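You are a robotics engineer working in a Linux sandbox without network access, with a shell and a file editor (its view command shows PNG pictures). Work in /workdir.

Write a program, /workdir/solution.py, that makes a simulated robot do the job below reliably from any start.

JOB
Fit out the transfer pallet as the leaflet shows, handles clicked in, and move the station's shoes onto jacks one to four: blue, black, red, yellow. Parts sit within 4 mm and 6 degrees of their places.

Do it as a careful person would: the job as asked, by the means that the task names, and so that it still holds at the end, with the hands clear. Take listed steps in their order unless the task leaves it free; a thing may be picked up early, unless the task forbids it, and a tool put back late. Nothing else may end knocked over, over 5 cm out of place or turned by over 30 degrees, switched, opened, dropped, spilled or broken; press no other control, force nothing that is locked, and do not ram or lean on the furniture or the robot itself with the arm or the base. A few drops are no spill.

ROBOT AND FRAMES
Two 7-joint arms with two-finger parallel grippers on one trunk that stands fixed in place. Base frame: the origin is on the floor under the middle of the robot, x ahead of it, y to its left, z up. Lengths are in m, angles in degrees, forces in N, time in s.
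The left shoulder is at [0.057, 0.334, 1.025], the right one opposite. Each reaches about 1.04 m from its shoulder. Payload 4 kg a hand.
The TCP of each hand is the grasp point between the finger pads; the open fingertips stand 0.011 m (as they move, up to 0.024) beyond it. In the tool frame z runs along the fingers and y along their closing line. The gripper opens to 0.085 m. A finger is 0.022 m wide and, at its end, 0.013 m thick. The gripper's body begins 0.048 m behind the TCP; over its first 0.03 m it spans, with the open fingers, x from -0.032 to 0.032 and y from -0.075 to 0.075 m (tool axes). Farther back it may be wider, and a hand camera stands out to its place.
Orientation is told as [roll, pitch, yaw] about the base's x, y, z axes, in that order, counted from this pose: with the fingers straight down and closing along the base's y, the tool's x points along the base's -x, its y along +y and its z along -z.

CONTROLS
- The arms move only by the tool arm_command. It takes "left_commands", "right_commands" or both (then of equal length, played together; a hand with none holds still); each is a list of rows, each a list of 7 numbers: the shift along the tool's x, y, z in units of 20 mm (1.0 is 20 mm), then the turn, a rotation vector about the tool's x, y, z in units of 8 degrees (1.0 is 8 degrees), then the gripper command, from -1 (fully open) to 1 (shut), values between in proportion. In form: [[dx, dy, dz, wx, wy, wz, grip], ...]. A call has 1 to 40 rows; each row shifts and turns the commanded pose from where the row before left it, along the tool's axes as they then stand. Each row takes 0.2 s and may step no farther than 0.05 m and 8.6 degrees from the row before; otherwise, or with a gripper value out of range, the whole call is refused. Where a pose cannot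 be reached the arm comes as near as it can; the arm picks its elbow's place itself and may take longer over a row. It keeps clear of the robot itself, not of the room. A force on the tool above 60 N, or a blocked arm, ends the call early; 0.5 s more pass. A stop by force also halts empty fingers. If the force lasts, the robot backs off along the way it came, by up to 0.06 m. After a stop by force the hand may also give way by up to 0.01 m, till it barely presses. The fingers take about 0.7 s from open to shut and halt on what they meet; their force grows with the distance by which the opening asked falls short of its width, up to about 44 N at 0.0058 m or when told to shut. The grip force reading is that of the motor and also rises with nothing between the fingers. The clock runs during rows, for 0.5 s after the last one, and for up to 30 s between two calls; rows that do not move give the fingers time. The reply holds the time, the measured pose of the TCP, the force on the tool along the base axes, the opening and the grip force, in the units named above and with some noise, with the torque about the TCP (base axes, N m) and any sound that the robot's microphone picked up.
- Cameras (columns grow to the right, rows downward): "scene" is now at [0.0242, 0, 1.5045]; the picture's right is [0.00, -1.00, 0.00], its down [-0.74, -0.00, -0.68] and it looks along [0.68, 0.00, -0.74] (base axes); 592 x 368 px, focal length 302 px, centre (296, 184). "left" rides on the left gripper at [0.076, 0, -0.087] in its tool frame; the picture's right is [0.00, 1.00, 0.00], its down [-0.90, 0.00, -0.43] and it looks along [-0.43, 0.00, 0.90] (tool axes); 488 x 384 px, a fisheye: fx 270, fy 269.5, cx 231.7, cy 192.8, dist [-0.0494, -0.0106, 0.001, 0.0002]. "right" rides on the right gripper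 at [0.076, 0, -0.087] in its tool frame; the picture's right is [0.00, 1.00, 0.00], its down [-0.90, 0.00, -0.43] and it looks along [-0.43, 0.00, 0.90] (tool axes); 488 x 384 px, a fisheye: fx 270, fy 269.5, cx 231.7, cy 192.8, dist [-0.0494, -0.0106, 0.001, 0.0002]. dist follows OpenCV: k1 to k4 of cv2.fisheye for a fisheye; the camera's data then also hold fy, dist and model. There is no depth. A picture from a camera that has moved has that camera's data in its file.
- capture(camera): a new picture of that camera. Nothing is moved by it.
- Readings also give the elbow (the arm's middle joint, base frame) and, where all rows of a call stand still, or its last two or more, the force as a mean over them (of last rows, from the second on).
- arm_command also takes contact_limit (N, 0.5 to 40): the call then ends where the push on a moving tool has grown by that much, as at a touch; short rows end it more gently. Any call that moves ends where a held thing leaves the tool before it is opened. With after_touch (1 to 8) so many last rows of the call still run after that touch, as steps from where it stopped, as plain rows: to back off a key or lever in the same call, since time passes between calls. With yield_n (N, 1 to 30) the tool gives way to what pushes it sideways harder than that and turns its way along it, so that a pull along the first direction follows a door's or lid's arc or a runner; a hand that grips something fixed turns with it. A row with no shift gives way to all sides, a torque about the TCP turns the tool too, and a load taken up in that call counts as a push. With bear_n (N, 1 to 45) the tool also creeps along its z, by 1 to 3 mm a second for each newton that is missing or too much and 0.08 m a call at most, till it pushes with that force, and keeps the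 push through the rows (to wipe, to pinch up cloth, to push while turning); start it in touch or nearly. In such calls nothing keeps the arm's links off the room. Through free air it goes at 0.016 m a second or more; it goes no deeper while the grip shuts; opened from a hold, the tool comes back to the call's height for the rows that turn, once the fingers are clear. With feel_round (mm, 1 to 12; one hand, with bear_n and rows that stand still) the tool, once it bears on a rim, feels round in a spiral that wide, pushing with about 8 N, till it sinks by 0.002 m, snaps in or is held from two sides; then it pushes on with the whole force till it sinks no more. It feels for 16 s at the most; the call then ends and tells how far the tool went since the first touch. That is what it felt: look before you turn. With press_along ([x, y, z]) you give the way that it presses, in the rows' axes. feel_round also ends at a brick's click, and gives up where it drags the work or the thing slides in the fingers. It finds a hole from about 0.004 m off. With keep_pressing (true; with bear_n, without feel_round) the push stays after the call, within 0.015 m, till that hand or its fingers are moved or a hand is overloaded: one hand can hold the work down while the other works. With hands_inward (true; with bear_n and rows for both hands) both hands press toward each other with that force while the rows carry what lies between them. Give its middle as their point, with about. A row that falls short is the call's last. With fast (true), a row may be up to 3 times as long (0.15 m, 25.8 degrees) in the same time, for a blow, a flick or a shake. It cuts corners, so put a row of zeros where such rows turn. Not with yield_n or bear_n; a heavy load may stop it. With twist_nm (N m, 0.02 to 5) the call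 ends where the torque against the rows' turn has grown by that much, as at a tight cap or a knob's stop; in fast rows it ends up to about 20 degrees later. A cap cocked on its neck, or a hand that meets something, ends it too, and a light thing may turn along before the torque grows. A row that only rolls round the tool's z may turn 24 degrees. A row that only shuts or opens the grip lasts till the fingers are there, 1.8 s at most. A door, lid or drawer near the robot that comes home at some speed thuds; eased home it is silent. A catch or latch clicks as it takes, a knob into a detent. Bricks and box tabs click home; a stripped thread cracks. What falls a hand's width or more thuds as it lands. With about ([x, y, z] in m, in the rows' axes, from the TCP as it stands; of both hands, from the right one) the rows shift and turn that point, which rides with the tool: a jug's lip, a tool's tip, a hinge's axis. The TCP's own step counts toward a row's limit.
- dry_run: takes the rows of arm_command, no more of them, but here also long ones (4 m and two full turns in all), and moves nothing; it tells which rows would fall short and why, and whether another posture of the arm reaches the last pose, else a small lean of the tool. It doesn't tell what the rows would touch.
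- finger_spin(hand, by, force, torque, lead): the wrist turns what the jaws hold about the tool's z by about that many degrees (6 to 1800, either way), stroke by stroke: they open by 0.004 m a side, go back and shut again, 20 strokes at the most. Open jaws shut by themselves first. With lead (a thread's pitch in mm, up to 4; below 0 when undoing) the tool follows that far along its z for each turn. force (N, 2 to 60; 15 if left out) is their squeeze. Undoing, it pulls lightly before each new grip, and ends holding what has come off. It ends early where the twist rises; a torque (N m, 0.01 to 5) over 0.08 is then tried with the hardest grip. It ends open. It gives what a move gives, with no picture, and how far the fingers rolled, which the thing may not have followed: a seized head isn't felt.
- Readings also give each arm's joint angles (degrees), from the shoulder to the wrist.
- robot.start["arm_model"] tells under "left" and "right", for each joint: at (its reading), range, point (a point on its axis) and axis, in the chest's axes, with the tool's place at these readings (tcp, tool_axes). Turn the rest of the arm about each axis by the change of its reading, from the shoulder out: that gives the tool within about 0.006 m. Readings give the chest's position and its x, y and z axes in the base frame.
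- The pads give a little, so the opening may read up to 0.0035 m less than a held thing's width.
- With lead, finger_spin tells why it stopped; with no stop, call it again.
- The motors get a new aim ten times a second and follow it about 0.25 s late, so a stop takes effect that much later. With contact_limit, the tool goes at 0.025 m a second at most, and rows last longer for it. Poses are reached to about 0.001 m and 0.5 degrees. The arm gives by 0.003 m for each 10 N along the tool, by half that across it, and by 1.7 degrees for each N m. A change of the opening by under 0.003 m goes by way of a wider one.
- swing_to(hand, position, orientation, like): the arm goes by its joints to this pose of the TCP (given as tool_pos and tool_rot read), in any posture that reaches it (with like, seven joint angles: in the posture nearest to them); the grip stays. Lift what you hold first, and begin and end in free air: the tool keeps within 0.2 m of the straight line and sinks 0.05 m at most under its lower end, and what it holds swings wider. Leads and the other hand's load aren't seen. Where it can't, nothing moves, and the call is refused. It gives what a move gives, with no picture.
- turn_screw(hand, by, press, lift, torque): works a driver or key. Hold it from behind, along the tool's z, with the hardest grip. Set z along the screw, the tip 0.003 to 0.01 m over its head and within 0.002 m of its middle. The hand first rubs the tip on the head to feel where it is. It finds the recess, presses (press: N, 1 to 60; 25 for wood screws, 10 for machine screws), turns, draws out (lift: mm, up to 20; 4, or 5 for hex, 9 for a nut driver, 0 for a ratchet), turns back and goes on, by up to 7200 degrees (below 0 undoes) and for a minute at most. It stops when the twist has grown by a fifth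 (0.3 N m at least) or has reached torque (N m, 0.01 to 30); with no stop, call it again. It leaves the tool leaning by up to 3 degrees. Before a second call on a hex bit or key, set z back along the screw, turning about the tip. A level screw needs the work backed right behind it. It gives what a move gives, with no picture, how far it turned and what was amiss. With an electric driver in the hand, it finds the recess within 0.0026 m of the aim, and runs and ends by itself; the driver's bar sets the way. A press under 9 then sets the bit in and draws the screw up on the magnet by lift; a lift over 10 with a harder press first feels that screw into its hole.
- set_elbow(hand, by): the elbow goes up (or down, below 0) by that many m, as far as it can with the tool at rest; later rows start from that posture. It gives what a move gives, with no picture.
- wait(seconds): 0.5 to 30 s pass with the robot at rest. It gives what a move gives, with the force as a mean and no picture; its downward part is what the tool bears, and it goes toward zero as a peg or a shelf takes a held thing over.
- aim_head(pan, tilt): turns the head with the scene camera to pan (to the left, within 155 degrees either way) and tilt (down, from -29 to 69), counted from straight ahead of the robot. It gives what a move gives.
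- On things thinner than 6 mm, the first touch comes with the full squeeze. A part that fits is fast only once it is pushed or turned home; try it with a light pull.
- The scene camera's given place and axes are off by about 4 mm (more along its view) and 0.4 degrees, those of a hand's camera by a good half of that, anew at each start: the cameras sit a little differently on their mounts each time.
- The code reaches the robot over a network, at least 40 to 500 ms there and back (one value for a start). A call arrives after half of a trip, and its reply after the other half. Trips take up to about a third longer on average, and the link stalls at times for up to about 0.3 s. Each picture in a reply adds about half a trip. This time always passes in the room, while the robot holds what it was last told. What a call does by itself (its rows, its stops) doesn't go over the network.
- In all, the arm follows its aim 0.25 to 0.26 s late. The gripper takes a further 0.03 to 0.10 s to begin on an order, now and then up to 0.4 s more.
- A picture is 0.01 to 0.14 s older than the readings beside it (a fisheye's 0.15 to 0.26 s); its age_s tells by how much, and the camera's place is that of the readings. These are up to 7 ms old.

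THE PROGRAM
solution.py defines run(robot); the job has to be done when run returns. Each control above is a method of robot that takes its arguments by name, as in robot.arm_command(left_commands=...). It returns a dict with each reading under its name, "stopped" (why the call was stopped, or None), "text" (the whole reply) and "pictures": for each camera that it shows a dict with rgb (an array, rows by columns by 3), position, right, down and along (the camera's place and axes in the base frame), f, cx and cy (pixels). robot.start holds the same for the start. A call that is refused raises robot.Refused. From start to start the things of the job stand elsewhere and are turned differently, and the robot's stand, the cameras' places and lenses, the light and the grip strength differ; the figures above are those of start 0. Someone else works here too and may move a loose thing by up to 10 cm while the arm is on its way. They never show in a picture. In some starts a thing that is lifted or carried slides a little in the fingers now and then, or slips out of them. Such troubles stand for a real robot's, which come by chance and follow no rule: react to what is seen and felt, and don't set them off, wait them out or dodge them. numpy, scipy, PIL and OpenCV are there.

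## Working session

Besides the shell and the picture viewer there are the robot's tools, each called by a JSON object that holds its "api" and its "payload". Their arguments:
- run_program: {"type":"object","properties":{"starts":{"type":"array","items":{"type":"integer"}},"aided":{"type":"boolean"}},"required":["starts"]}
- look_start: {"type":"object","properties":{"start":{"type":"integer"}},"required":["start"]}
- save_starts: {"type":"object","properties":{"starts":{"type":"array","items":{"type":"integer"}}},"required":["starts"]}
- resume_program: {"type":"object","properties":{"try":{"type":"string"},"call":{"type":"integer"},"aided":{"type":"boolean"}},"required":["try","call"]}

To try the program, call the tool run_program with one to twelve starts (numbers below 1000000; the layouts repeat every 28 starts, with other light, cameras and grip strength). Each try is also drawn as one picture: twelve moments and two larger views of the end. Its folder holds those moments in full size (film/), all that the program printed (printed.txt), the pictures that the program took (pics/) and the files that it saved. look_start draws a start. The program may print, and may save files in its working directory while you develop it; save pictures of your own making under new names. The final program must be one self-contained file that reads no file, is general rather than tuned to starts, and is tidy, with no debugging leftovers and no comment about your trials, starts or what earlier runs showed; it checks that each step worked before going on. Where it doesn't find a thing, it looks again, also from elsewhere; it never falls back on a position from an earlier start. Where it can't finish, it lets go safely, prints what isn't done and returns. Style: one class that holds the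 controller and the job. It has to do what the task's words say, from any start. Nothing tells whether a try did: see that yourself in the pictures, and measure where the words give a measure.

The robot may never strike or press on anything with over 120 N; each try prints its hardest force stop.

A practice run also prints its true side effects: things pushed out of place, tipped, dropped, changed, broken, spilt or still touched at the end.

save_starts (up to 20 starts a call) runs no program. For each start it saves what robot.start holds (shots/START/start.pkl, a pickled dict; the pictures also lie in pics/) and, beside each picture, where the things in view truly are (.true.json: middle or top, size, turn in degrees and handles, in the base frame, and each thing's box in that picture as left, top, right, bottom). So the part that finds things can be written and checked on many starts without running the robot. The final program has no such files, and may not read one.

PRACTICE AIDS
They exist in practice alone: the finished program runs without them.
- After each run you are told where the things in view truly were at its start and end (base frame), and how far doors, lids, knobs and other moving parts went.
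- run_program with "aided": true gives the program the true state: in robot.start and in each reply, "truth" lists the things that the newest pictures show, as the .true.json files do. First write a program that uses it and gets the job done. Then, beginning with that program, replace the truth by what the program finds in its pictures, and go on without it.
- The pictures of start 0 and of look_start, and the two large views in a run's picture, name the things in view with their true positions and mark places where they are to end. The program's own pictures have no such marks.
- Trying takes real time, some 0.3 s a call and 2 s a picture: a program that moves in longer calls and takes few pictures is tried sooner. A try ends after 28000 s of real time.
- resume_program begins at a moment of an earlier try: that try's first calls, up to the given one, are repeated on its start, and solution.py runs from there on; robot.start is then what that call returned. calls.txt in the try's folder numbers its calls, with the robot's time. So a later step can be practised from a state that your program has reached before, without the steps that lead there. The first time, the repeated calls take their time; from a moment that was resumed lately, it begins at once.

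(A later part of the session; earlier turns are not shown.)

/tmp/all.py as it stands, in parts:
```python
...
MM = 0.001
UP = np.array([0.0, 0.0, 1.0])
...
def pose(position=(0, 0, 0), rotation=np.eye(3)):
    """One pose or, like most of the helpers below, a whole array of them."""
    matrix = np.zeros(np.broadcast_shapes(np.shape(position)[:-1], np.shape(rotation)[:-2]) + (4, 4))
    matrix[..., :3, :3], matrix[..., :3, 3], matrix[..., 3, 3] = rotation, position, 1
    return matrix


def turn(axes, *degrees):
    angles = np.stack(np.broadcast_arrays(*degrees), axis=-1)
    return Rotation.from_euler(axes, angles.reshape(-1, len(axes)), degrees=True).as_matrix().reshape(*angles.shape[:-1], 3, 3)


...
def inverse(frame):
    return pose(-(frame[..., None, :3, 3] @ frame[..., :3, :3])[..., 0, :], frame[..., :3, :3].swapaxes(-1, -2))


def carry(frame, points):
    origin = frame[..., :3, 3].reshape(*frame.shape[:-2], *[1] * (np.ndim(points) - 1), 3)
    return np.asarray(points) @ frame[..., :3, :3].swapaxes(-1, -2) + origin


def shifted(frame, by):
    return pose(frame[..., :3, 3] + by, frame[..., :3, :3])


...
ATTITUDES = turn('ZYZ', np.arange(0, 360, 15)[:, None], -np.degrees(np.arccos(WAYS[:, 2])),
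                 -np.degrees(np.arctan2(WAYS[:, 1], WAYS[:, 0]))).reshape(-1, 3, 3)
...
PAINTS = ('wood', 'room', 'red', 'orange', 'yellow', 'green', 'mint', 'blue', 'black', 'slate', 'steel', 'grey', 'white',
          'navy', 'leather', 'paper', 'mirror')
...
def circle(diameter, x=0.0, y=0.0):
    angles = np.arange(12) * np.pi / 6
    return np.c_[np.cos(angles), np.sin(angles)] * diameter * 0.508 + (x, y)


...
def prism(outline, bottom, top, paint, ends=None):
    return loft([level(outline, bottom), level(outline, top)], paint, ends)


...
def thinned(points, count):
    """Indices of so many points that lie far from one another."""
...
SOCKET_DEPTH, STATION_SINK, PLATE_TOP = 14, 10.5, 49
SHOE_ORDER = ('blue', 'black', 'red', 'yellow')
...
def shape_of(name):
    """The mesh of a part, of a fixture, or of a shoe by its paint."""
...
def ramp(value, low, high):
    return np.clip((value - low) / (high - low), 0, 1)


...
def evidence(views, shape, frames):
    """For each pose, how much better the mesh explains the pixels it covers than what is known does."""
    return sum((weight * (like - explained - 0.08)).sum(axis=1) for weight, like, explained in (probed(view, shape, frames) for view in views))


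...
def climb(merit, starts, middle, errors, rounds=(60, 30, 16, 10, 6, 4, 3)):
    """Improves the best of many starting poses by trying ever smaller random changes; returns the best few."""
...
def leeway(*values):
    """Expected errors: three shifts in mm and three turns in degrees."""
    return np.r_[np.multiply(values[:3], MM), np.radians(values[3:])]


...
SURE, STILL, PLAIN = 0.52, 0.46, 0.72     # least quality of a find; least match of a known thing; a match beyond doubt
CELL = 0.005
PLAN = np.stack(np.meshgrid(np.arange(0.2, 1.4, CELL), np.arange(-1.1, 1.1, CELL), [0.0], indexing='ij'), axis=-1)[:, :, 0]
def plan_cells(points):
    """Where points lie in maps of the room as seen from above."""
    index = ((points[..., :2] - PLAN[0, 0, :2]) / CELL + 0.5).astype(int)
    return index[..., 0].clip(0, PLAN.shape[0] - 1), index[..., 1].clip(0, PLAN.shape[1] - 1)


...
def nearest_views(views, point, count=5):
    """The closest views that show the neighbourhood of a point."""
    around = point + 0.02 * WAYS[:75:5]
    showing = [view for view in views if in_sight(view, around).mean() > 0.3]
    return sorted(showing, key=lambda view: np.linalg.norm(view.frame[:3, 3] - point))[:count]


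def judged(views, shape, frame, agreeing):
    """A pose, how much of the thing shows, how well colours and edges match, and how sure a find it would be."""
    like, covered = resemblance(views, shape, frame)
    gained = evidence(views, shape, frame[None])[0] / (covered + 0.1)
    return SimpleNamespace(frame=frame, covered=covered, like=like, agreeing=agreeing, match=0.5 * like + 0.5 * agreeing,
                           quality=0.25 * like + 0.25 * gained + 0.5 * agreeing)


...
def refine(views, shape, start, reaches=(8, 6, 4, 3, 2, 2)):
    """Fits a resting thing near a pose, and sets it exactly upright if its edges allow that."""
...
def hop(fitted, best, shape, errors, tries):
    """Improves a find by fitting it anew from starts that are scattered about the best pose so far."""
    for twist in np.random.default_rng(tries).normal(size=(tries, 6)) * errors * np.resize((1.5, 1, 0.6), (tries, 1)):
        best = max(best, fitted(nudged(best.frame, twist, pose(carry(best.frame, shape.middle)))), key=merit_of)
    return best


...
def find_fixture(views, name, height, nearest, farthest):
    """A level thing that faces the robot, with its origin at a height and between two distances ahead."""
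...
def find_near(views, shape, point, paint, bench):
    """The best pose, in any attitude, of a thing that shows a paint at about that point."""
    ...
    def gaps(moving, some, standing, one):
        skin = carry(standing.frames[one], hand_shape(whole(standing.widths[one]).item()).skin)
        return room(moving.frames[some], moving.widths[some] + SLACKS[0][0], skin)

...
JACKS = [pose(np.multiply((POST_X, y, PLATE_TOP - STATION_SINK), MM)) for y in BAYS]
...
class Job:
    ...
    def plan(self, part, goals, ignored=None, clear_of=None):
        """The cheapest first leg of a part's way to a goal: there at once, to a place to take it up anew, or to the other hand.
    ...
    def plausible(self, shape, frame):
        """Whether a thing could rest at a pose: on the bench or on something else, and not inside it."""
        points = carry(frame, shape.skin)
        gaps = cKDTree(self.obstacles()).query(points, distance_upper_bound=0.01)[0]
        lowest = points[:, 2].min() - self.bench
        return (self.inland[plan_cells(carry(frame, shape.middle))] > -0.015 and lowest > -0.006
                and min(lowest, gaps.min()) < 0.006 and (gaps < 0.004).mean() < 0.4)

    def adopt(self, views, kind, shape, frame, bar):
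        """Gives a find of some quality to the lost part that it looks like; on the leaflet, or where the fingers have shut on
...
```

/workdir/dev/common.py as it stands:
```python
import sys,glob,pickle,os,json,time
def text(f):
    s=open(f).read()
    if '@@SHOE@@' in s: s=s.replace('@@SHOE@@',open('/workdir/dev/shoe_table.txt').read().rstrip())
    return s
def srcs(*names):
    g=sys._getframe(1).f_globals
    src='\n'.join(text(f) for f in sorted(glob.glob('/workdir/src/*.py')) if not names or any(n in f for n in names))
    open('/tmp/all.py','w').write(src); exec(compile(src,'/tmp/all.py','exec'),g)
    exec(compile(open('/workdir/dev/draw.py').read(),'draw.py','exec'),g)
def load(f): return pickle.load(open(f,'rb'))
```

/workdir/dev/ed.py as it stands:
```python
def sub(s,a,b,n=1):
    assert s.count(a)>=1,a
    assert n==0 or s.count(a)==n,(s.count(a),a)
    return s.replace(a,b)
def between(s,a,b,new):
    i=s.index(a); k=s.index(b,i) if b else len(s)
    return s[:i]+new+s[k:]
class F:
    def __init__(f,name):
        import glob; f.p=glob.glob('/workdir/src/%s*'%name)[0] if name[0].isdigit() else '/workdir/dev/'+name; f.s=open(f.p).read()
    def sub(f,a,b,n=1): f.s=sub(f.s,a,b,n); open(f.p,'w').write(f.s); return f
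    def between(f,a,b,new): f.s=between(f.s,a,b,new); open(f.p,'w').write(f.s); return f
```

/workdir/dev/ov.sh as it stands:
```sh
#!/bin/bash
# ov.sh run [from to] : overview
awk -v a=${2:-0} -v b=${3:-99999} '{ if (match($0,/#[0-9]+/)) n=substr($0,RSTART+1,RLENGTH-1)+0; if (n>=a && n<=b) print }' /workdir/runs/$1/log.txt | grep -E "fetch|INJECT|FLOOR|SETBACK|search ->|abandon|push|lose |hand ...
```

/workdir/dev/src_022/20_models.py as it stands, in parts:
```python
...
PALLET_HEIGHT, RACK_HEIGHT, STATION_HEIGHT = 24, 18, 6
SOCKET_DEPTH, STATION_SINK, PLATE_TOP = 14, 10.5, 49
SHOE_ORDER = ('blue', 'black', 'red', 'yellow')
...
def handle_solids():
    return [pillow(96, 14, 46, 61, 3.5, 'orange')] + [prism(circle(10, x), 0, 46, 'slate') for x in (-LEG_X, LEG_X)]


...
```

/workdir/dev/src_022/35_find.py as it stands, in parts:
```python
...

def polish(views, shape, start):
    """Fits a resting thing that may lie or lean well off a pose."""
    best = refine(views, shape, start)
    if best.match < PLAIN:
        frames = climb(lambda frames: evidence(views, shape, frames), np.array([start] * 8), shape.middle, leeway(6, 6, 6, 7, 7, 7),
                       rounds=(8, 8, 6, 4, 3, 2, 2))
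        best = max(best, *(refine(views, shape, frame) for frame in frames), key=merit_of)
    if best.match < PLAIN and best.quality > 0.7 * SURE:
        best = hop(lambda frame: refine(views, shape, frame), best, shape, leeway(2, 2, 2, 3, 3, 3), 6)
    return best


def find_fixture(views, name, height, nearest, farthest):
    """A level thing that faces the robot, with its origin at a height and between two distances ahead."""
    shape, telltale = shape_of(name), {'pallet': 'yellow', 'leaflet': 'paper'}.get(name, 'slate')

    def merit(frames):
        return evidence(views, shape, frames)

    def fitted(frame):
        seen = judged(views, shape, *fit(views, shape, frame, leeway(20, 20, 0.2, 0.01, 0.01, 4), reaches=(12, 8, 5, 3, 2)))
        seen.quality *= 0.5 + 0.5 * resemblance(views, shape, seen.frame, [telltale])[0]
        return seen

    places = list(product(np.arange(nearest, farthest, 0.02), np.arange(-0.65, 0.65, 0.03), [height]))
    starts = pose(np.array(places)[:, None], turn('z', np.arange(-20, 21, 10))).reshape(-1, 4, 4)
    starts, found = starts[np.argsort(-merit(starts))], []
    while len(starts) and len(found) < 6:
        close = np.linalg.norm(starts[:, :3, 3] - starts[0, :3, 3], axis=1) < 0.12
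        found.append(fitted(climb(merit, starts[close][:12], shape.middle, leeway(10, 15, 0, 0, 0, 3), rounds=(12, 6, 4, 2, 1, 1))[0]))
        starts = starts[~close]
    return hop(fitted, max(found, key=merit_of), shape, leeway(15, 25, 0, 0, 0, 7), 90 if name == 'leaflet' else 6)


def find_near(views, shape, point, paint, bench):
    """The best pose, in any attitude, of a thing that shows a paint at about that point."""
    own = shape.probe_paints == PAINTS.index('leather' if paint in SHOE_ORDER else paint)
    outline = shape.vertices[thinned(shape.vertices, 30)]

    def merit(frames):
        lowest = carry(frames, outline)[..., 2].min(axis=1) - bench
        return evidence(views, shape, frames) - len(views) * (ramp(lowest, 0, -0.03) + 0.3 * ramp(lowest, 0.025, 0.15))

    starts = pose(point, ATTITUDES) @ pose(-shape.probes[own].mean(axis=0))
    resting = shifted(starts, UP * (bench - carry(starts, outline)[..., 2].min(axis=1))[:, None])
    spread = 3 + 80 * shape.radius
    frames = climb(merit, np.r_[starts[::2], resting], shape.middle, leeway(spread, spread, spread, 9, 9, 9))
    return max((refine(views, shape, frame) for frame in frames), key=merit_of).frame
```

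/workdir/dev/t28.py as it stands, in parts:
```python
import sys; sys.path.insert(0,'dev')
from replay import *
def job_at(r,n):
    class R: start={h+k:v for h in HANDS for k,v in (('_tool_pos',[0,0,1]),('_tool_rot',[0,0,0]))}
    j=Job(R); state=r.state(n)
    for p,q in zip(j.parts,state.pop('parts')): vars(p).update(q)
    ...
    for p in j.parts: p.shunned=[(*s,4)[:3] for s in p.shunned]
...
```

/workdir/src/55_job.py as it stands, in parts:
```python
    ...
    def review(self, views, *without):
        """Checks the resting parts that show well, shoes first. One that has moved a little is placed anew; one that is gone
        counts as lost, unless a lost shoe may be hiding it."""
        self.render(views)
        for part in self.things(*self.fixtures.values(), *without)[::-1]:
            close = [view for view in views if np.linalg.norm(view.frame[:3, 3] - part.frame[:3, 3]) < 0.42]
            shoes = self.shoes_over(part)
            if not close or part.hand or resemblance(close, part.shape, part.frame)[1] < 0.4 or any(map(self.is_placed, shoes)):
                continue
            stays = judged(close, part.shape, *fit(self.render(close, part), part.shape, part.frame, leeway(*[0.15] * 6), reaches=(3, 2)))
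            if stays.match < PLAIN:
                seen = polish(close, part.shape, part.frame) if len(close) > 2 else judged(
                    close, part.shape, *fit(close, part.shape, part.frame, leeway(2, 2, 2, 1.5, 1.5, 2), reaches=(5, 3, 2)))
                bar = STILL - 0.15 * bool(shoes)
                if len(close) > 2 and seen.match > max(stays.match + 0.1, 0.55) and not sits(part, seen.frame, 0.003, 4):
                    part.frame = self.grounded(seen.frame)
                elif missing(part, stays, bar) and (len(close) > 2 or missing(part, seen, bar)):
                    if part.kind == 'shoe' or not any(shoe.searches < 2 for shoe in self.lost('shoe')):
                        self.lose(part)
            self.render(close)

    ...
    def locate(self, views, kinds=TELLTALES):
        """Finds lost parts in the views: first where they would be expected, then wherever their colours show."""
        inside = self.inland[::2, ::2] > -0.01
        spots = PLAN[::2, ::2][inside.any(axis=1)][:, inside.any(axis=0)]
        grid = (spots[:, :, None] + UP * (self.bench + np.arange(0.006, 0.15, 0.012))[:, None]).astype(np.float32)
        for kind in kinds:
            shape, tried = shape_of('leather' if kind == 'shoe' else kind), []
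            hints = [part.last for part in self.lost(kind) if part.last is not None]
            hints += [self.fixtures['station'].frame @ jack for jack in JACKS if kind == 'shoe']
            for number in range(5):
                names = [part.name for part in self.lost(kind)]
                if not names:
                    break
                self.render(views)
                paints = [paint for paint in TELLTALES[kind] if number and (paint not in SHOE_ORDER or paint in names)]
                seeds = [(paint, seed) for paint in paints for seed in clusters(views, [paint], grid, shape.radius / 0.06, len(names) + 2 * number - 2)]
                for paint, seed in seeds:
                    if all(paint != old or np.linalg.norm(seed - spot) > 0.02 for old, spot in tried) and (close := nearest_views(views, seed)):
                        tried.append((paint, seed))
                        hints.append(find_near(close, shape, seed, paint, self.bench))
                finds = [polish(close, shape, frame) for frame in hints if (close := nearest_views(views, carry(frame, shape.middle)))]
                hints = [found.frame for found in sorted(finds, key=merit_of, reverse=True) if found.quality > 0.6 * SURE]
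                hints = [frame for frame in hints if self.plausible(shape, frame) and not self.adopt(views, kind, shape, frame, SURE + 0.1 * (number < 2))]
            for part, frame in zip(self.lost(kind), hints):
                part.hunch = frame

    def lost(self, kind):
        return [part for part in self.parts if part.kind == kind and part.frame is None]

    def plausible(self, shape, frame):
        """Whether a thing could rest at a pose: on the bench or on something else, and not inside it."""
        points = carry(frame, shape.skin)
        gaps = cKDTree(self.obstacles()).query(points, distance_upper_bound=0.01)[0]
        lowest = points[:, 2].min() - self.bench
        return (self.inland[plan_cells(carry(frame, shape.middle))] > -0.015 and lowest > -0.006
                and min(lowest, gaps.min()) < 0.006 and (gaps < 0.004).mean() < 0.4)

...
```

```bash
cd /workdir/dev; python3 - <<'E'
from ed import *
F('20').sub("prism(circle(10, x), 0, 46, 'slate')","prism(circle(10, x), 0, 46, 'mirror')")
f=F('35')
f.between("def polish(views","def find_fixture(",'''def ground_map(fixtures, bench):
    """The height of the bench, or of a fixture's plate on it, under each cell of the plan."""
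    heights = np.full(PLAN.shape[:2], bench)
    for fixture in (fixtures[name] for name in ('pallet', 'station', 'rack')):
        feet, local = fixture.shape.vertices[fixture.shape.vertices[:, 2] < -MM, :2], carry(inverse(fixture.frame), PLAN)[..., :2]
        heights[((local > feet.min(axis=0) + CELL) & (local < feet.max(axis=0) - CELL)).all(axis=-1)] = fixture.frame[2, 3]
    return heights


def buried(shape, frames, ground):
    """For each pose, the share of a part that would be inside the ground; an upright one may stand in a socket."""
    points = carry(frames, shape.probes)
    depths = ground[plan_cells(points)] - points[..., 2] - SOCKET_DEPTH * MM * (frames[..., 2, 2:3] > 0.85)
    return ramp(depths, 0.002, 0.007).mean(axis=-1)


def polish(views, shape, starts, ground, spread=6):
    """Fits a resting thing that may lie or lean well off some poses. A handle's thin legs hardly show, so they are tried all round its bar."""
    def merit(frames):
        return evidence(views, shape, frames) - 2 * len(views) * buried(shape, frames, ground)

    def fitted(frame):
        seen = refine(views, shape, frame)
        seen.quality -= 2 * buried(shape, seen.frame, ground)
        seen.doubtful = seen.match < PLAIN or seen.quality < SURE
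        return seen

    best = max(map(fitted, starts), key=merit_of)
    if best.doubtful:
        frames = climb(merit, np.repeat(starts, 8, axis=0), shape.middle, leeway(6, 6, 6, 7, 7, 7), rounds=(8, 8, 6, 4, 3, 2, 2))
        best = max(best, *map(fitted, frames), key=merit_of)
    if shape is shape_of('handle') and best.frame[2, 2] < 0.9999:
        rolled = best.frame @ pose((0, 0, BAR_HEIGHT * MM), turn('x', range(20, 360, 20))) @ pose((0, 0, -BAR_HEIGHT * MM))
        best = max([best, *map(fitted, rolled[buried(shape, rolled, ground) < 0.1])], key=merit_of)
    if best.doubtful and best.quality > 0.7 * SURE:
        best = hop(fitted, best, shape, leeway(2, 2, 2, 3, 3, 3), 6)
    return best


'''.replace(', spread=6',''))
f.between("def find_near(",None,'''def find_near(views, shape, point, paint, ground):
    """The best few poses, in any attitude, of a thing that shows a paint at about that point."""
    own = shape.probe_paints == PAINTS.index('leather' if paint in SHOE_ORDER else paint)
    outline = shape.vertices[thinned(shape.vertices, 30)]

    def height(frames):
        points = carry(frames, outline)
        return (points[..., 2] - ground[plan_cells(points)]).min(axis=1)

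    def merit(frames):
        return evidence(views, shape, frames) - len(views) * (2 * buried(shape, frames, ground) + 0.3 * ramp(height(frames), 0.01, 0.13))

    starts = pose(point, ATTITUDES) @ pose(-shape.probes[own].mean(axis=0))
    spread = 3 + 80 * shape.radius
    return climb(merit, np.r_[starts[::2], shifted(starts, -UP * height(starts)[:, None])], shape.middle, leeway(spread, spread, spread, 9, 9, 9))
''')
F('20').sub("SOCKET_DEPTH, STATION_SINK, PLATE_TOP = 14, 10.5, 49","SOCKET_DEPTH, STATION_SINK, PLATE_TOP, BAR_HEIGHT = 14, 10.5, 49, 53.5")
f=F('55')
f.sub("seen = polish(close, part.shape, part.frame) if len(close) > 2 else judged(","seen = polish(close, part.shape, [part.frame], self.ground()) if len(close) > 2 else judged(")
f.sub("""            hints = [part.last for part in self.lost(kind) if part.last is not None]
            hints += [self.fixtures['station'].frame @ jack for jack in JACKS if kind == 'shoe']
""","""            hints = [[part.last] for part in self.lost(kind) if part.last is not None]
            hints += [[self.fixtures['station'].frame @ jack] for jack in JACKS if kind == 'shoe']
""")
f.sub("hints.append(find_near(close, shape, seed, paint, self.bench))","hints.append(find_near(close, shape, seed, paint, ground))")
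f.sub("""                finds = [polish(close, shape, frame) for frame in hints if (close := nearest_views(views, carry(frame, shape.middle)))]
                hints = [found.frame for found in sorted(finds, key=merit_of, reverse=True) if found.quality > 0.6 * SURE]
                hints = [frame for frame in hints if self.plausible(shape, frame) and not self.adopt(views, kind, shape, frame, SURE + 0.1 * (number < 2))]
            for part, frame in zip(self.lost(kind), hints):
""","""                finds = [polish(close, shape, frames, ground) for frames in hints if (close := nearest_views(views, carry(frames[0], shape.middle)))]
                finds = [found.frame for found in sorted(finds, key=merit_of, reverse=True) if found.quality > 0.6 * SURE]
                hints = [[frame] for frame in finds if self.plausible(shape, frame) and not self.adopt(views, kind, shape, frame, SURE + 0.1 * (number < 2))]
            for part, (frame,) in zip(self.lost(kind), hints):
""")
f.sub("        inside = self.inland[::2, ::2] > -0.01\n","        inside, ground = self.inland[::2, ::2] > -0.01, self.ground()\n")
f.sub("""    def lost(self, kind):""","""    def ground(self):
        return ground_map(self.fixtures, self.bench)

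    def lost(self, kind):""")
f.sub("""        lowest = points[:, 2].min() - self.bench
        return (self.inland[plan_cells(carry(frame, shape.middle))] > -0.015 and lowest > -0.006
                and min(lowest, gaps.min()) < 0.006 and (gaps < 0.004).mean() < 0.4)""","""        lowest = points[:, 2].min() - self.bench
        return (self.inland[plan_cells(carry(frame, shape.middle))] > -0.015 and lowest > -0.006 and buried(shape, frame, self.ground()) < 0.08
                and min(lowest, gaps.min()) < 0.006 and (gaps < 0.004).mean() < 0.4)""")
E
export OMP_NUM_THREADS=1 OPENBLAS_NUM_THREADS=1; (python3 t57.py 0 2 > /tmp/a0 2>&1 & python3 t57.py 1 2 > /tmp/a1 2>&1; wait); sort /tmp/a0 /tmp/a1 | cut -c1-110
```

```text
022/155 110 handle 9 [(707, -89, 771, 90)] ['ok 1.2/-3'] 5s
022/155 144 handle 5 [(667, -118, 770, 113)] ['ok 1.0/0'] 2s
022/155 159 handle 9 [(667, -118, 770, 113)] ['ok 0.5/0'] 2s
022/155 187 handle 5 [(667, -118, 770, 113)] ['ok 4.0/3'] 1s
022/155 202 handle 9 [(667, -118, 770, 113)] ['ok 1.5/1'] 2s
022/155 273 post 5 [(517, 197, 756, 77)] ['ok 1.0/-3'] 5s
022/155 327 post 5 [(618, 70, 765, 57)] ['ok 0.3/-2'] 6s
022/155 355 handle 5 [(667, -118, 770, 113)] ['ok 1.3/-5'] 2s
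022/155 370 handle 9 [(667, -118, 770, 113)] ['ok 0.9/-0'] 2s
022/155 400 handle 5 [(667, -118, 770, 113)] ['ok 0.6/0'] 2s
022/155 414 handle 9 [(667, -118, 770, 113)] ['ok 0.7/1'] 2s
022/155 457 post 5 [(644, -423, 767, 64)] ['ok 0.4/-1'] 7s
022/155 781 handle 5 [(666, -118, 770, 113)] ['ok 1.4/2'] 2s
022/155 797 handle 9 [(666, -118, 770, 113)] ['ok 1.5/-3'] 2s
022/155 826 handle 5 [(666, -118, 770, 113)] ['FALSE 6.8/11'] 1s
022/155 841 handle 9 [(666, -118, 770, 113)] ['ok 1.5/-5'] 2s
022/155 928 handle 5 [(649, -188, 760, 116)] ['ok 1.3/-1'] 1s
022/155 95 handle 5 [(707, -89, 771, 90)] ['ok 1.0/-0'] 5s
022/158 230 post 5 [(740, 453, 767, 63)] ['ok 0.9/-1'] 12s
022/158 285 post 5 [(852, -24, 768, 134)] ['ok 0.3/1'] 3s
022/158 307 post 5 [(846, -9, 768, 142)] ['ok 1.5/1'] 0s
022/158 328 post 5 [(892, -2, 768, 142)] ['ok 1.6/0'] 0s
022/163 127 handle 5 [(629, -195, 761, 90)] ['ok 0.8/-1'] 3s
022/163 148 handle 5 [(637, -193, 760, 85)] ['ok 0.8/-0'] 2s
022/163 169 handle 5 [(637, -193, 760, 85)] ['ok 1.3/-3'] 2s
022/163 190 handle 5 [(637, -193, 760, 85)] ['ok 0.7/-1'] 2s
022/163 211 handle 5 [(637, -193, 760, 86)] ['ok 0.9/-4'] 2s
022/163 238 handle 5 [(638, -193, 755, 70)] ['ok 0.8/-0'] 2s
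022/163 253 handle 9 [(638, -193, 755, 70)] ['ok 0.5/-1'] 2s
022/163 431 post 5 [(759, -417, 780, 77)] ['ok 0.5/-0'] 15s
022/164 114 handle 5 [(762, 29, 766, 72)] ['ok 1.1/2'] 3s
022/164 226 post 5 [(567, 457, 774, 0)] ['ok 0.7/0'] 4s
022/166 74 handle 5 [(600, -484, 784, 0)] ['ok 0.9/0'] 0s
```

```bash
cd /workdir/dev; export OMP_NUM_THREADS=1 OPENBLAS_NUM_THREADS=1; (python3 t57.py 0 2 shoe > /tmp/a0 2>&1 & python3 t57.py 1 2 shoe > /tmp/a1 2>&1; wait); sort /tmp/a0 /tmp/a1 | awk '{print}' | cut -c1-130 | grep -v "\['ok [0-3]\.[0-9]/-\?[0-3]'\]"; cat /tmp/a0 /tmp/a1 | wc -l; grep -l "settle_in" t*.py
```

```text
022/155 754 shoe 5 [(703, 259, 775, 87), (759, 325, 830, 4)] ['ok 2.3/-1', 'ok 1.9/-0'] 4s
022/158 623 shoe 5 [(746, 2, 775, 39), (757, 53, 837, 12)] ['ok 1.1/-1', 'ok 1.5/-0'] 30s
022/158 868 shoe 5 [(762, -3, 773, 42), (617, 5, 777, 55)] ['FALSE 4.3/0'] 8s
022/164 1080 shoe 5 [(848, 37, 789, 171)] ['MISSED', 'ok 1.8/1'] 29s
022/166 437 shoe 5 [(886, -22, 810, 152)] ['MISSED'] 23s
38
t16.py
```

```bash
cd /workdir/dev; ./ov.sh 022_start166 300 | grep -v "set_down c[0-3]\.\|press" | cut -c1-112; ./ov.sh 022_start163 | grep -v "set_down c[0-3]\.\|press" | sed -n '22,80p' | cut -c1-112; cat t16.py | head -20
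```

```text
#312 fetch rest [645 -451 740] c0.5 right at [0 0 66] w 12 o 40 tilt 0 az -164 s0.2
#338 fetch blue [817 129 784] c2.9 right at [-20 -1 67] w 41 o 68 tilt 40 az 3 s0.5
#364 fetch black [818 -46 784] c1.1 right at [-28 -1 62] w 43 o 68 tilt 30 az 4 s0.0
SETBACK the black does not go into its place
#422 fetch red [804 322 761][33 -24 0] c2.4 right at [-29 -2 62] w 43 o 68 tilt 44 az 35 s0.8
#437 lose red [815 -47 902][17 -11 3]
SETBACK the red has left the right hand
#452 search -> red|  (76s)
#480 search -> red|  (140s)
#494 search -> | [857 5 872][152 -22 -161] (67s)
#494 fetch blue [817 -214 799] c6.9 right at [-20 -1 67] w 41 o 68 tilt 40 az 3 s1.0
#509 set_down c4.7 station [816 129 785] tilt 40 az 1 s0.6
#519 fetch handle [761 -149 746] c0.1 right at [5 0 36] w 14 o 40 tilt 15 az -0 s0.0
#544 fetch blue [816 128 786] c3.0 right at [-20 -1 67] w 41 o 68 tilt 40 az 4 s0.5
#569 fetch yellow [817 40 788][1 0 -3] c3.9 left at [-25 -1 56] w 43 o 68 tilt 30 az -1 s0.1
#586 INJECT [817 167 826][0 0 -1]
#587 lose yellow [817 167 826][0 0 -1]
SETBACK the yellow has left the left hand
#602 lose red [857 5 872][152 -22 -161]
#602 search -> | [786 148 762][13 13 -33] (41s)
#602 fetch red [834 51 826][166 -12 -112] c90.9 right at [-106 -19 74] w 30 o 56 tilt 41 az 36 s0.5
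#602 push red [50 87 0] c6.7 at [851 -54 804] left tilt 35 az -30 s0.4
#608 lose red [869 112 826][166 -12 -112]
#623 search -> | [824 33 847][-168 -12 -143] (51s)
#623 fetch red [824 33 847][-168 -12 -143] c10.5 left at [-23 0 30] w 29 o 40 tilt 39 az -45 s0.0
#639 INJECT [765 37 964][-178 -21 -139]
#640 lose red [765 37 964][-178 -21 -139]
SETBACK the red has left the left hand
#656 search -> | [721 33 801][-166 16 -112] (40s)
#656 fetch blue [816 -211 799][-1 0 0] c1.5 right at [-13 -1 56] w 43 o 68 tilt 30 az 3 s0.0
#682 fetch red [721 33 801][-166 16 -112] c89.4 right at [-106 -9 68] w 35 o 60 tilt 35 az 54 s0.3
#682 push red [40 0 0] c3.3 at [681 3 781] right tilt 15 az 30 s0.1
#688 lose red [749 33 801][-166 16 -112]
#703 search -> | [726 34 803][-166 16 -111] (44s)
#703 fetch red [726 34 803][-166 16 -111] c19.2 right at [-95 -1 66] w 39 o 64 tilt 41 az 44 s0.2
#731 hand_over c11.4 at [-13 0 17] w 23 o 49
#741 hand_over c11.8 at [-13 0 17] w 23 o 49
#769 hand_over c4.8 at [-26 -1 56] w 43 o 69
#812 fetch yellow [786 148 762][13 13 -33] c5.2 left at [-13 -1 56] w 43 o 60 tilt 33 az -42 s0.0
#828 set_down c4.3 station [816 40 786] tilt 26 az -1 s0.1
#839 fetch yellow [818 41 787] c1.1 right at [-25 0 56] w 44 o 68 tilt 31 az 15 s0.1
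VERDICT han 1/0/0 han 1/0/0 pos 0/0/0 pos 0/0/0 pos 0/0/0 pos 88/0/0! res 0/0/0 res 1/0/0 res 0/0/0 res 1/0/0 bl
END calls 887 1759 real 3049 cpu 501
#205 push handle [40 0 0] c4.2 at [586 -191 762] right tilt 5 az 90 s0.0
#211 lose handle [592 -192 745][-90 0 -71]
#226 search -> | [561 -192 757][-90 1 -84] (31s)
#226 fetch handle [561 -192 757][-90 1 -84] c10.3 right at [-18 -3 54] w 15 o 40 tilt 6 az 8 s0.2
#237 lose handle [562 -191 760][-90 2 -85]
SETBACK the right hand did not shut on the handle
#253 search -> handle|  (34s)
#282 search -> | [667 -193 744][-90 0 69] (63s)
#282 fetch handle [667 -193 744][-90 0 69] c10.1 right at [-18 -3 54] w 15 o 40 tilt 21 az 180 s0.7
#297 hand_over c7.8 at [17 0 45] w 14 o 40
#343 fetch post [567 356 739][26 0 0] c1.8 right at [1 0 44] w 35 o 60 tilt 30 az 26 s1.0
#366 fetch post [636 246 739][180 0 0] c2.9 right at [-5 0 38] w 35 o 52 tilt 30 az -0 s1.1
#390 fetch post [593 181 743][-180 0 0] c0.5 right at [-5 0 30] w 35 o 60 tilt 15 az 0 s0.4
#414 fetch post [551 6 739][68 0 0] c0.5 right at [3 0 37] w 35 o 60 tilt 15 az 68 s0.1
#430 INJECT [778 -366 827][10 1 0]
#431 lose post [778 -366 827][10 1 0]
SETBACK the post has left the right hand
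#446 search -> | [772 -387 771][157 0 -74] (49s)
#446 fetch post [772 -387 771][157 0 -74] c14.1 right at [0 3 17] w 28 o 52 tilt 1 az -109 s1.1
#461 hand_over c12.0 at [0 -1 42] w 67 o 85
#488 set_down c4.7 None [640 -60 739][90 0 0] tilt 17 az -0 s0.1
#496 fetch post [640 -60 739][90 0 0] c0.8 right at [3 0 37] w 35 o 60 tilt 15 az 90 s0.3
#521 fetch rest [547 -140 739][-59 0 0] c0.3 right at [0 0 66] w 12 o 40 tilt 0 az 91 s0.0
#545 fetch rest [552 -231 739][50 0 0] c0.4 right at [0 5 67] w 12 o 40 tilt 15 az 140 s0.1
#568 fetch rest [633 -324 739][94 0 0] c0.3 right at [0 5 67] w 12 o 40 tilt 15 az -176 s0.0
#590 fetch rest [547 -358 739][-7 0 0] c0.5 right at [0 -5 67] w 12 o 40 tilt 15 az -97 s0.2
#613 fetch blue [819 180 784] c5.0 left at [-28 -1 62] w 43 o 68 tilt 30 az 3 s0.0
#629 set_down c4.2 station [817 3 784] tilt 30 az 3 s0.1
#639 fetch blue [817 4 784] c0.9 right at [-25 -1 56] w 43 o 68 tilt 30 az 3 s0.1
#665 fetch black [818 267 784] c5.2 left at [-25 -1 56] w 43 o 68 tilt 30 az 3 s0.2
#681 set_down c4.6 station [817 4 784] tilt 30 az 0 s0.1
#692 fetch black [819 4 785] c1.1 right at [-28 -1 62] w 43 o 68 tilt 30 az 3 s0.1
#718 fetch red [766 366 767][1 -31 0] c11.8 left at [-35 -2 56] w 43 o 68 tilt 2 az -58 s0.0
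#734 hand_over c11.7 at [-91 2 70] w 66 o 85
#788 fetch yellow [819 92 784] c1.4 right at [-25 0 56] w 44 o 68 tilt 31 az 15 s0.4
#826 fetch yellow [818 -427 798] c4.2 right at [-25 -1 56] w 43 o 68 tilt 30 az 3 s0.0
#855 fetch handle [760 -496 755][0 0 -6] c0.1 right at [5 0 36] w 14 o 40 tilt 16 az -22 s0.0
#881 fetch yellow [817 3 785] c1.0 right at [-25 -1 56] w 43 o 68 tilt 30 az 4 s0.1
#920 lose blue [818 -163 798]
#934 search -> | [818 -163 798][-2 0 0] (66s)
VERDICT han 1/0/0 han 1/0/0 pos 0/1/0 pos 0/1/0 pos 0/1/0 pos 0/1/0 res 1/0/0 res 2/0/0 res 1/0/0 res 0/0/1 blu 
END calls 948 1980 real 3310 cpu 619
import sys; sys.path.insert(0,'dev')
from common import *
srcs()
def ypr(f): return Rotation.from_matrix(f[:3,:3]).as_euler('ZYX',degrees=True)
class R: start={h+k:v for h in HANDS for k,v in (('_tool_pos',[0,0,1]),('_tool_rot',[0,0,0]))}
def truth(s):
    T={}
    for f in glob.glob('shots/%d/pics/*.true.json'%s):
        for t in json.load(open(f))['things']: T[(t['name'],tuple(t['centre']))]=t
    return list(T.values())
def go(s):
    T=time.time(); V=[rawview(load('runs/010_start%d/v%02d.pkl'%(s,k))) for k in (0,1,5,6,7,8,9,2,4,3,10,11,12)]
    j=Job(R); j.render(V)
    p=find_fixture(V[:7], shape_of('pallet'), 'yellow',0.764,0.55,0.95)
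    P,M=calibrate(V,shape_of('pallet'),p.frame); print(s,'pallet q %.2f'%p.quality,P[:3,3]*1000,time.time()-T)
    for v in V: v.frame=v.raw@M[v.camera]
    ad=j.adopt
    def adopt(views,kind,shape,frame,bar):
        lost=j.lost(kind); c=j.render(nearest_views(views,carry(frame,shape.middle))) if lost else []; f=c and refine(c,shape,frame); ok=ad(views,kind,shape,frame,bar)
        if ok:
```

```bash
cd /workdir/dev; sed -n 1,94p ../src/10_geometry.py; cat ../src/40_arm.py
```

```text
"""Fits out the shoe transfer pallet: handles, jack posts, toe rests, then the four shoes.

Every thing has a small mesh. It is found by colour in the hand cameras' pictures and placed exactly by
fitting the mesh's edges. A part goes to its place in one hand, or from hand to hand where one arm
cannot do both ends of the move. Poses are 4 x 4 matrices in metres; meshes are drawn in millimetres.
"""
from contextlib import suppress
from functools import lru_cache
from itertools import product
from types import SimpleNamespace

import cv2
import numpy as np
from scipy.ndimage import gaussian_filter, maximum_filter, minimum_filter1d
from scipy.spatial import cKDTree
from scipy.spatial.transform import Rotation

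MM = 0.001
UP = np.array([0.0, 0.0, 1.0])


# ---------------------------------------------------------------- poses

def pose(position=(0, 0, 0), rotation=np.eye(3)):
    """One pose or, like most of the helpers below, a whole array of them."""
    matrix = np.zeros(np.broadcast_shapes(np.shape(position)[:-1], np.shape(rotation)[:-2]) + (4, 4))
    matrix[..., :3, :3], matrix[..., :3, 3], matrix[..., 3, 3] = rotation, position, 1
    return matrix


def turn(axes, *degrees):
    angles = np.stack(np.broadcast_arrays(*degrees), axis=-1)
    return Rotation.from_euler(axes, angles.reshape(-1, len(axes)), degrees=True).as_matrix().reshape(*angles.shape[:-1], 3, 3)


def spin(vector):
    return Rotation.from_rotvec(vector).as_matrix()


def spin_of(rotation):
    return Rotation.from_matrix(rotation).as_rotvec()


def inverse(frame):
    return pose(-(frame[..., None, :3, 3] @ frame[..., :3, :3])[..., 0, :], frame[..., :3, :3].swapaxes(-1, -2))


def carry(frame, points):
    origin = frame[..., :3, 3].reshape(*frame.shape[:-2], *[1] * (np.ndim(points) - 1), 3)
    return np.asarray(points) @ frame[..., :3, :3].swapaxes(-1, -2) + origin


def shifted(frame, by):
    return pose(frame[..., :3, 3] + by, frame[..., :3, :3])


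def backed(tool, distance):
    return shifted(tool, -distance * tool[..., :3, 2])


def unit(vectors):
    return vectors / (np.linalg.norm(vectors, axis=-1, keepdims=True) + 1e-12)


def apart(a, b):
    """Distance (m) and angle (degrees) between two poses."""
    return np.linalg.norm(a[:3, 3] - b[:3, 3]), np.degrees(np.linalg.norm(spin_of(a[:3, :3].T @ b[:3, :3])))


def heading(frame):
    return np.degrees(np.arctan2(frame[1, 0], frame[0, 0]))


def pointing(tilt, azimuth=0.0, twist=0.0):
    """Tool axes tilted from straight down toward the azimuth; with no twist the camera is on top."""
    return turn('ZY', azimuth, -tilt) @ np.diag([1.0, -1.0, -1.0]) @ turn('z', twist)


def directions(count):
    """Unit vectors spread evenly over the sphere, from straight up to straight down."""
    z, around = np.linspace(1, -1, count), np.arange(count) * np.pi * (3 - 5 ** 0.5)
    return np.c_[np.sqrt(1 - z * z) * np.cos(around), np.sqrt(1 - z * z) * np.sin(around), z]


WAYS = directions(150)
ATTITUDES = turn('ZYZ', np.arange(0, 360, 15)[:, None], -np.degrees(np.arccos(WAYS[:, 2])),
                 -np.degrees(np.arctan2(WAYS[:, 1], WAYS[:, 0]))).reshape(-1, 3, 3)


# ---------------------------------------------------------------- meshes

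PAINTS = ('wood', 'room', 'red', 'orange', 'yellow', 'green', 'mint', 'blue', 'black', 'slate', 'steel', 'grey', 'white',
          'navy', 'leather', 'paper', 'mirror')


# ---------------------------------------------------------------- the arms

HANDS = ('left', 'right')
OTHER = {'left': 'right', 'right': 'left'}
SIDE = {'left': 1, 'right': -1}
FINGERS_DOWN = np.diag([-1.0, 1.0, -1.0])       # the tool's axes when its orientation reads zero
UPPER_ARM, FOREARM, WRIST, REACH = 0.4208, 0.3143, 0.310, 0.718


def shoulder(hand):
    return np.array([0.059, 0.334 * SIDE[hand], 1.025])


def angle_about(axis, a, b):
    return np.degrees(np.arctan2((np.cross(a, b) * axis).sum(axis=-1), (a * b).sum(axis=-1)))


def posture(hand, tools):
    """With the elbow up: the wrist's distance from the shoulder, and its roll, bend and twist in degrees."""
    pointer = tools[..., :3, 2]
    out = tools[..., :3, 3] - WRIST * pointer - shoulder(hand)
    distance = np.linalg.norm(out, axis=-1, keepdims=True)
    side = unit(np.cross(UP, out))
    along = (distance ** 2 + UPPER_ARM ** 2 - FOREARM ** 2) / (2 * distance)
    elbow = along * unit(out) + np.sqrt(np.maximum(UPPER_ARM ** 2 - along ** 2, 0)) * np.cross(unit(out), side)
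    forearm = unit(out - elbow)
    hinge = unit(np.cross(forearm, pointer))
    return (distance[..., 0], angle_about(forearm, side, hinge), angle_about(hinge, forearm, pointer),
            angle_about(pointer, hinge, -tools[..., :3, 1]))


def strain(hand, tools):
    """How awkward tool poses are for an arm; infinite where it cannot take them."""
    distance, roll, bend, twist = posture(hand, tools)
    cost = (ramp(distance, 0.66, REACH) ** 2 + ramp(distance, 0.45, 0.3) + ramp(bend, 90, 110) + ramp(bend, 30, 10)
            + ramp(np.abs(roll), 60, 120) + (twist / 160) ** 2)
    able = (distance < REACH) & (distance > 0.3) & (bend < 110) & (bend > 10) & (np.abs(roll) < 120) & (np.abs(twist) < 160)
    return np.where(able, cost, np.inf)


def within_reach(hand, tool):
    """The pose, drawn level toward the shoulder if it lies too far out."""
    out = tool[:3, 3] - WRIST * tool[:3, 2] - shoulder(hand)
    excess = np.linalg.norm(out[:2]) - np.sqrt(max((REACH + 0.004) ** 2 - out[2] ** 2, 0))
    return shifted(tool, -max(excess, 0) * unit(out * (1, 1, 0)))


def sweep(start, goal, extra=0.0, stride=0.035):
    """Poses a row apart along a straight line; the tool's z takes its shortest arc, extra adds whole turns about it."""
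    axis = unit(np.cross(start[:3, 2], goal[:3, 2]))
    swing = axis * np.arccos(np.clip(start[:3, 2] @ goal[:3, 2], -1, 1))
    twist = angle_about(goal[:3, 2], spin(swing) @ start[:3, 0], goal[:3, 0]) + extra
    count = 1 + int(max(apart(start, goal)[0] / stride, np.hypot(np.degrees(np.linalg.norm(swing)), twist) / min(7.5, 800 * stride)))
    shares = np.arange(1, count + 1) / count
    return pose(start[:3, 3] + shares[:, None] * (goal - start)[:3, 3],
                spin(shares[:, None] * swing) @ start[:3, :3] @ turn('z', shares * twist))


def through(*stops, stride=0.035):
    """Poses a row apart from the first stop, which is left out, through all others."""
    return np.concatenate([sweep(start, goal, stride=stride) for start, goal in zip(stops, stops[1:])])


def course(hand, start, goal, twist, stride):
    """The way between two tool poses that suits the arm best, given the wrist's twist now: straight, or by an easy pose."""
    def trouble(path):
        distance, roll, bend, twists = posture(hand, path)
        twists = np.unwrap(np.r_[twist, twists], period=360)[1:]
        return len(path) + 10 * (ramp(distance, 0.34, 0.28) + ramp(bend, 105, 120) + ramp(bend, 15, 0) + ramp(np.abs(roll), 115, 150)
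                                 + 10 * ramp(np.abs(twists), 163, 200)).sum()

    paths = [sweep(start, goal, extra, stride) for extra in (0, -360, 360)]
    middle = (start[:3, 3] + goal[:3, 3]) / 2
    for tilt, share in product((15, 40), (0.2, 0.5, 0.8)):
        easy = pose(middle, pointing(tilt, bearing(hand, middle), share * twist + (1 - share) * posture(hand, goal)[3]))
        paths.append(through(start, easy, goal, stride=stride))
    return min(paths, key=trouble)


def bearing(hand, point):
    return np.degrees(np.arctan2(point[1] - shoulder(hand)[1], point[0] - shoulder(hand)[0]))


def home(hand):
    """Out to the side, clear of the other arm and of the head's view."""
    return pose((0.5, 0.62 * SIDE[hand], 1.02), pointing(20, 30 * SIDE[hand]))


def looking_at(point, rotation, distance):
    """The tool pose that has the point a little above the middle of its camera's picture, clear of the fingers."""
    return pose(point, rotation) @ inverse(pose(carry(CAMERA, (0, -0.08 * distance, distance))))


def vantages(hand, point, distance, floor, seed):
    """Tool poses above a floor that look at a point from all sorts of sides, the easiest first."""
    chance = np.random.default_rng(seed)
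    rotations = pointing(chance.uniform(5, 70, 600), bearing(hand, point) + chance.uniform(-80, 80, 600), chance.uniform(-100, 100, 600))
    tools = looking_at(point, rotations, distance)
    lowest = carry(tools, hand_shape(85).skin)[..., 2].min(axis=1)
    tools = shifted(tools, (tools @ CAMERA)[:, :3, 2] * (np.maximum(floor - lowest, 0) / (tools @ CAMERA)[:, 2, 2])[:, None])
    effort = strain(hand, tools) + 8 * np.linalg.norm(tools[:, :3, 3] - point, axis=1)
    return tools[np.argsort(effort)[:np.isfinite(effort).sum()]]


def unlike(hand, tools, count):
    """So many tool poses that differ as much as may be, in the order of the wrist's twist."""
    chosen = tools[thinned(np.c_[2 * (tools @ CAMERA)[:, :3, 2], tools[:, :3, 1]], count)] if len(tools) else tools
    return chosen[np.argsort(posture(hand, chosen)[3])]
```

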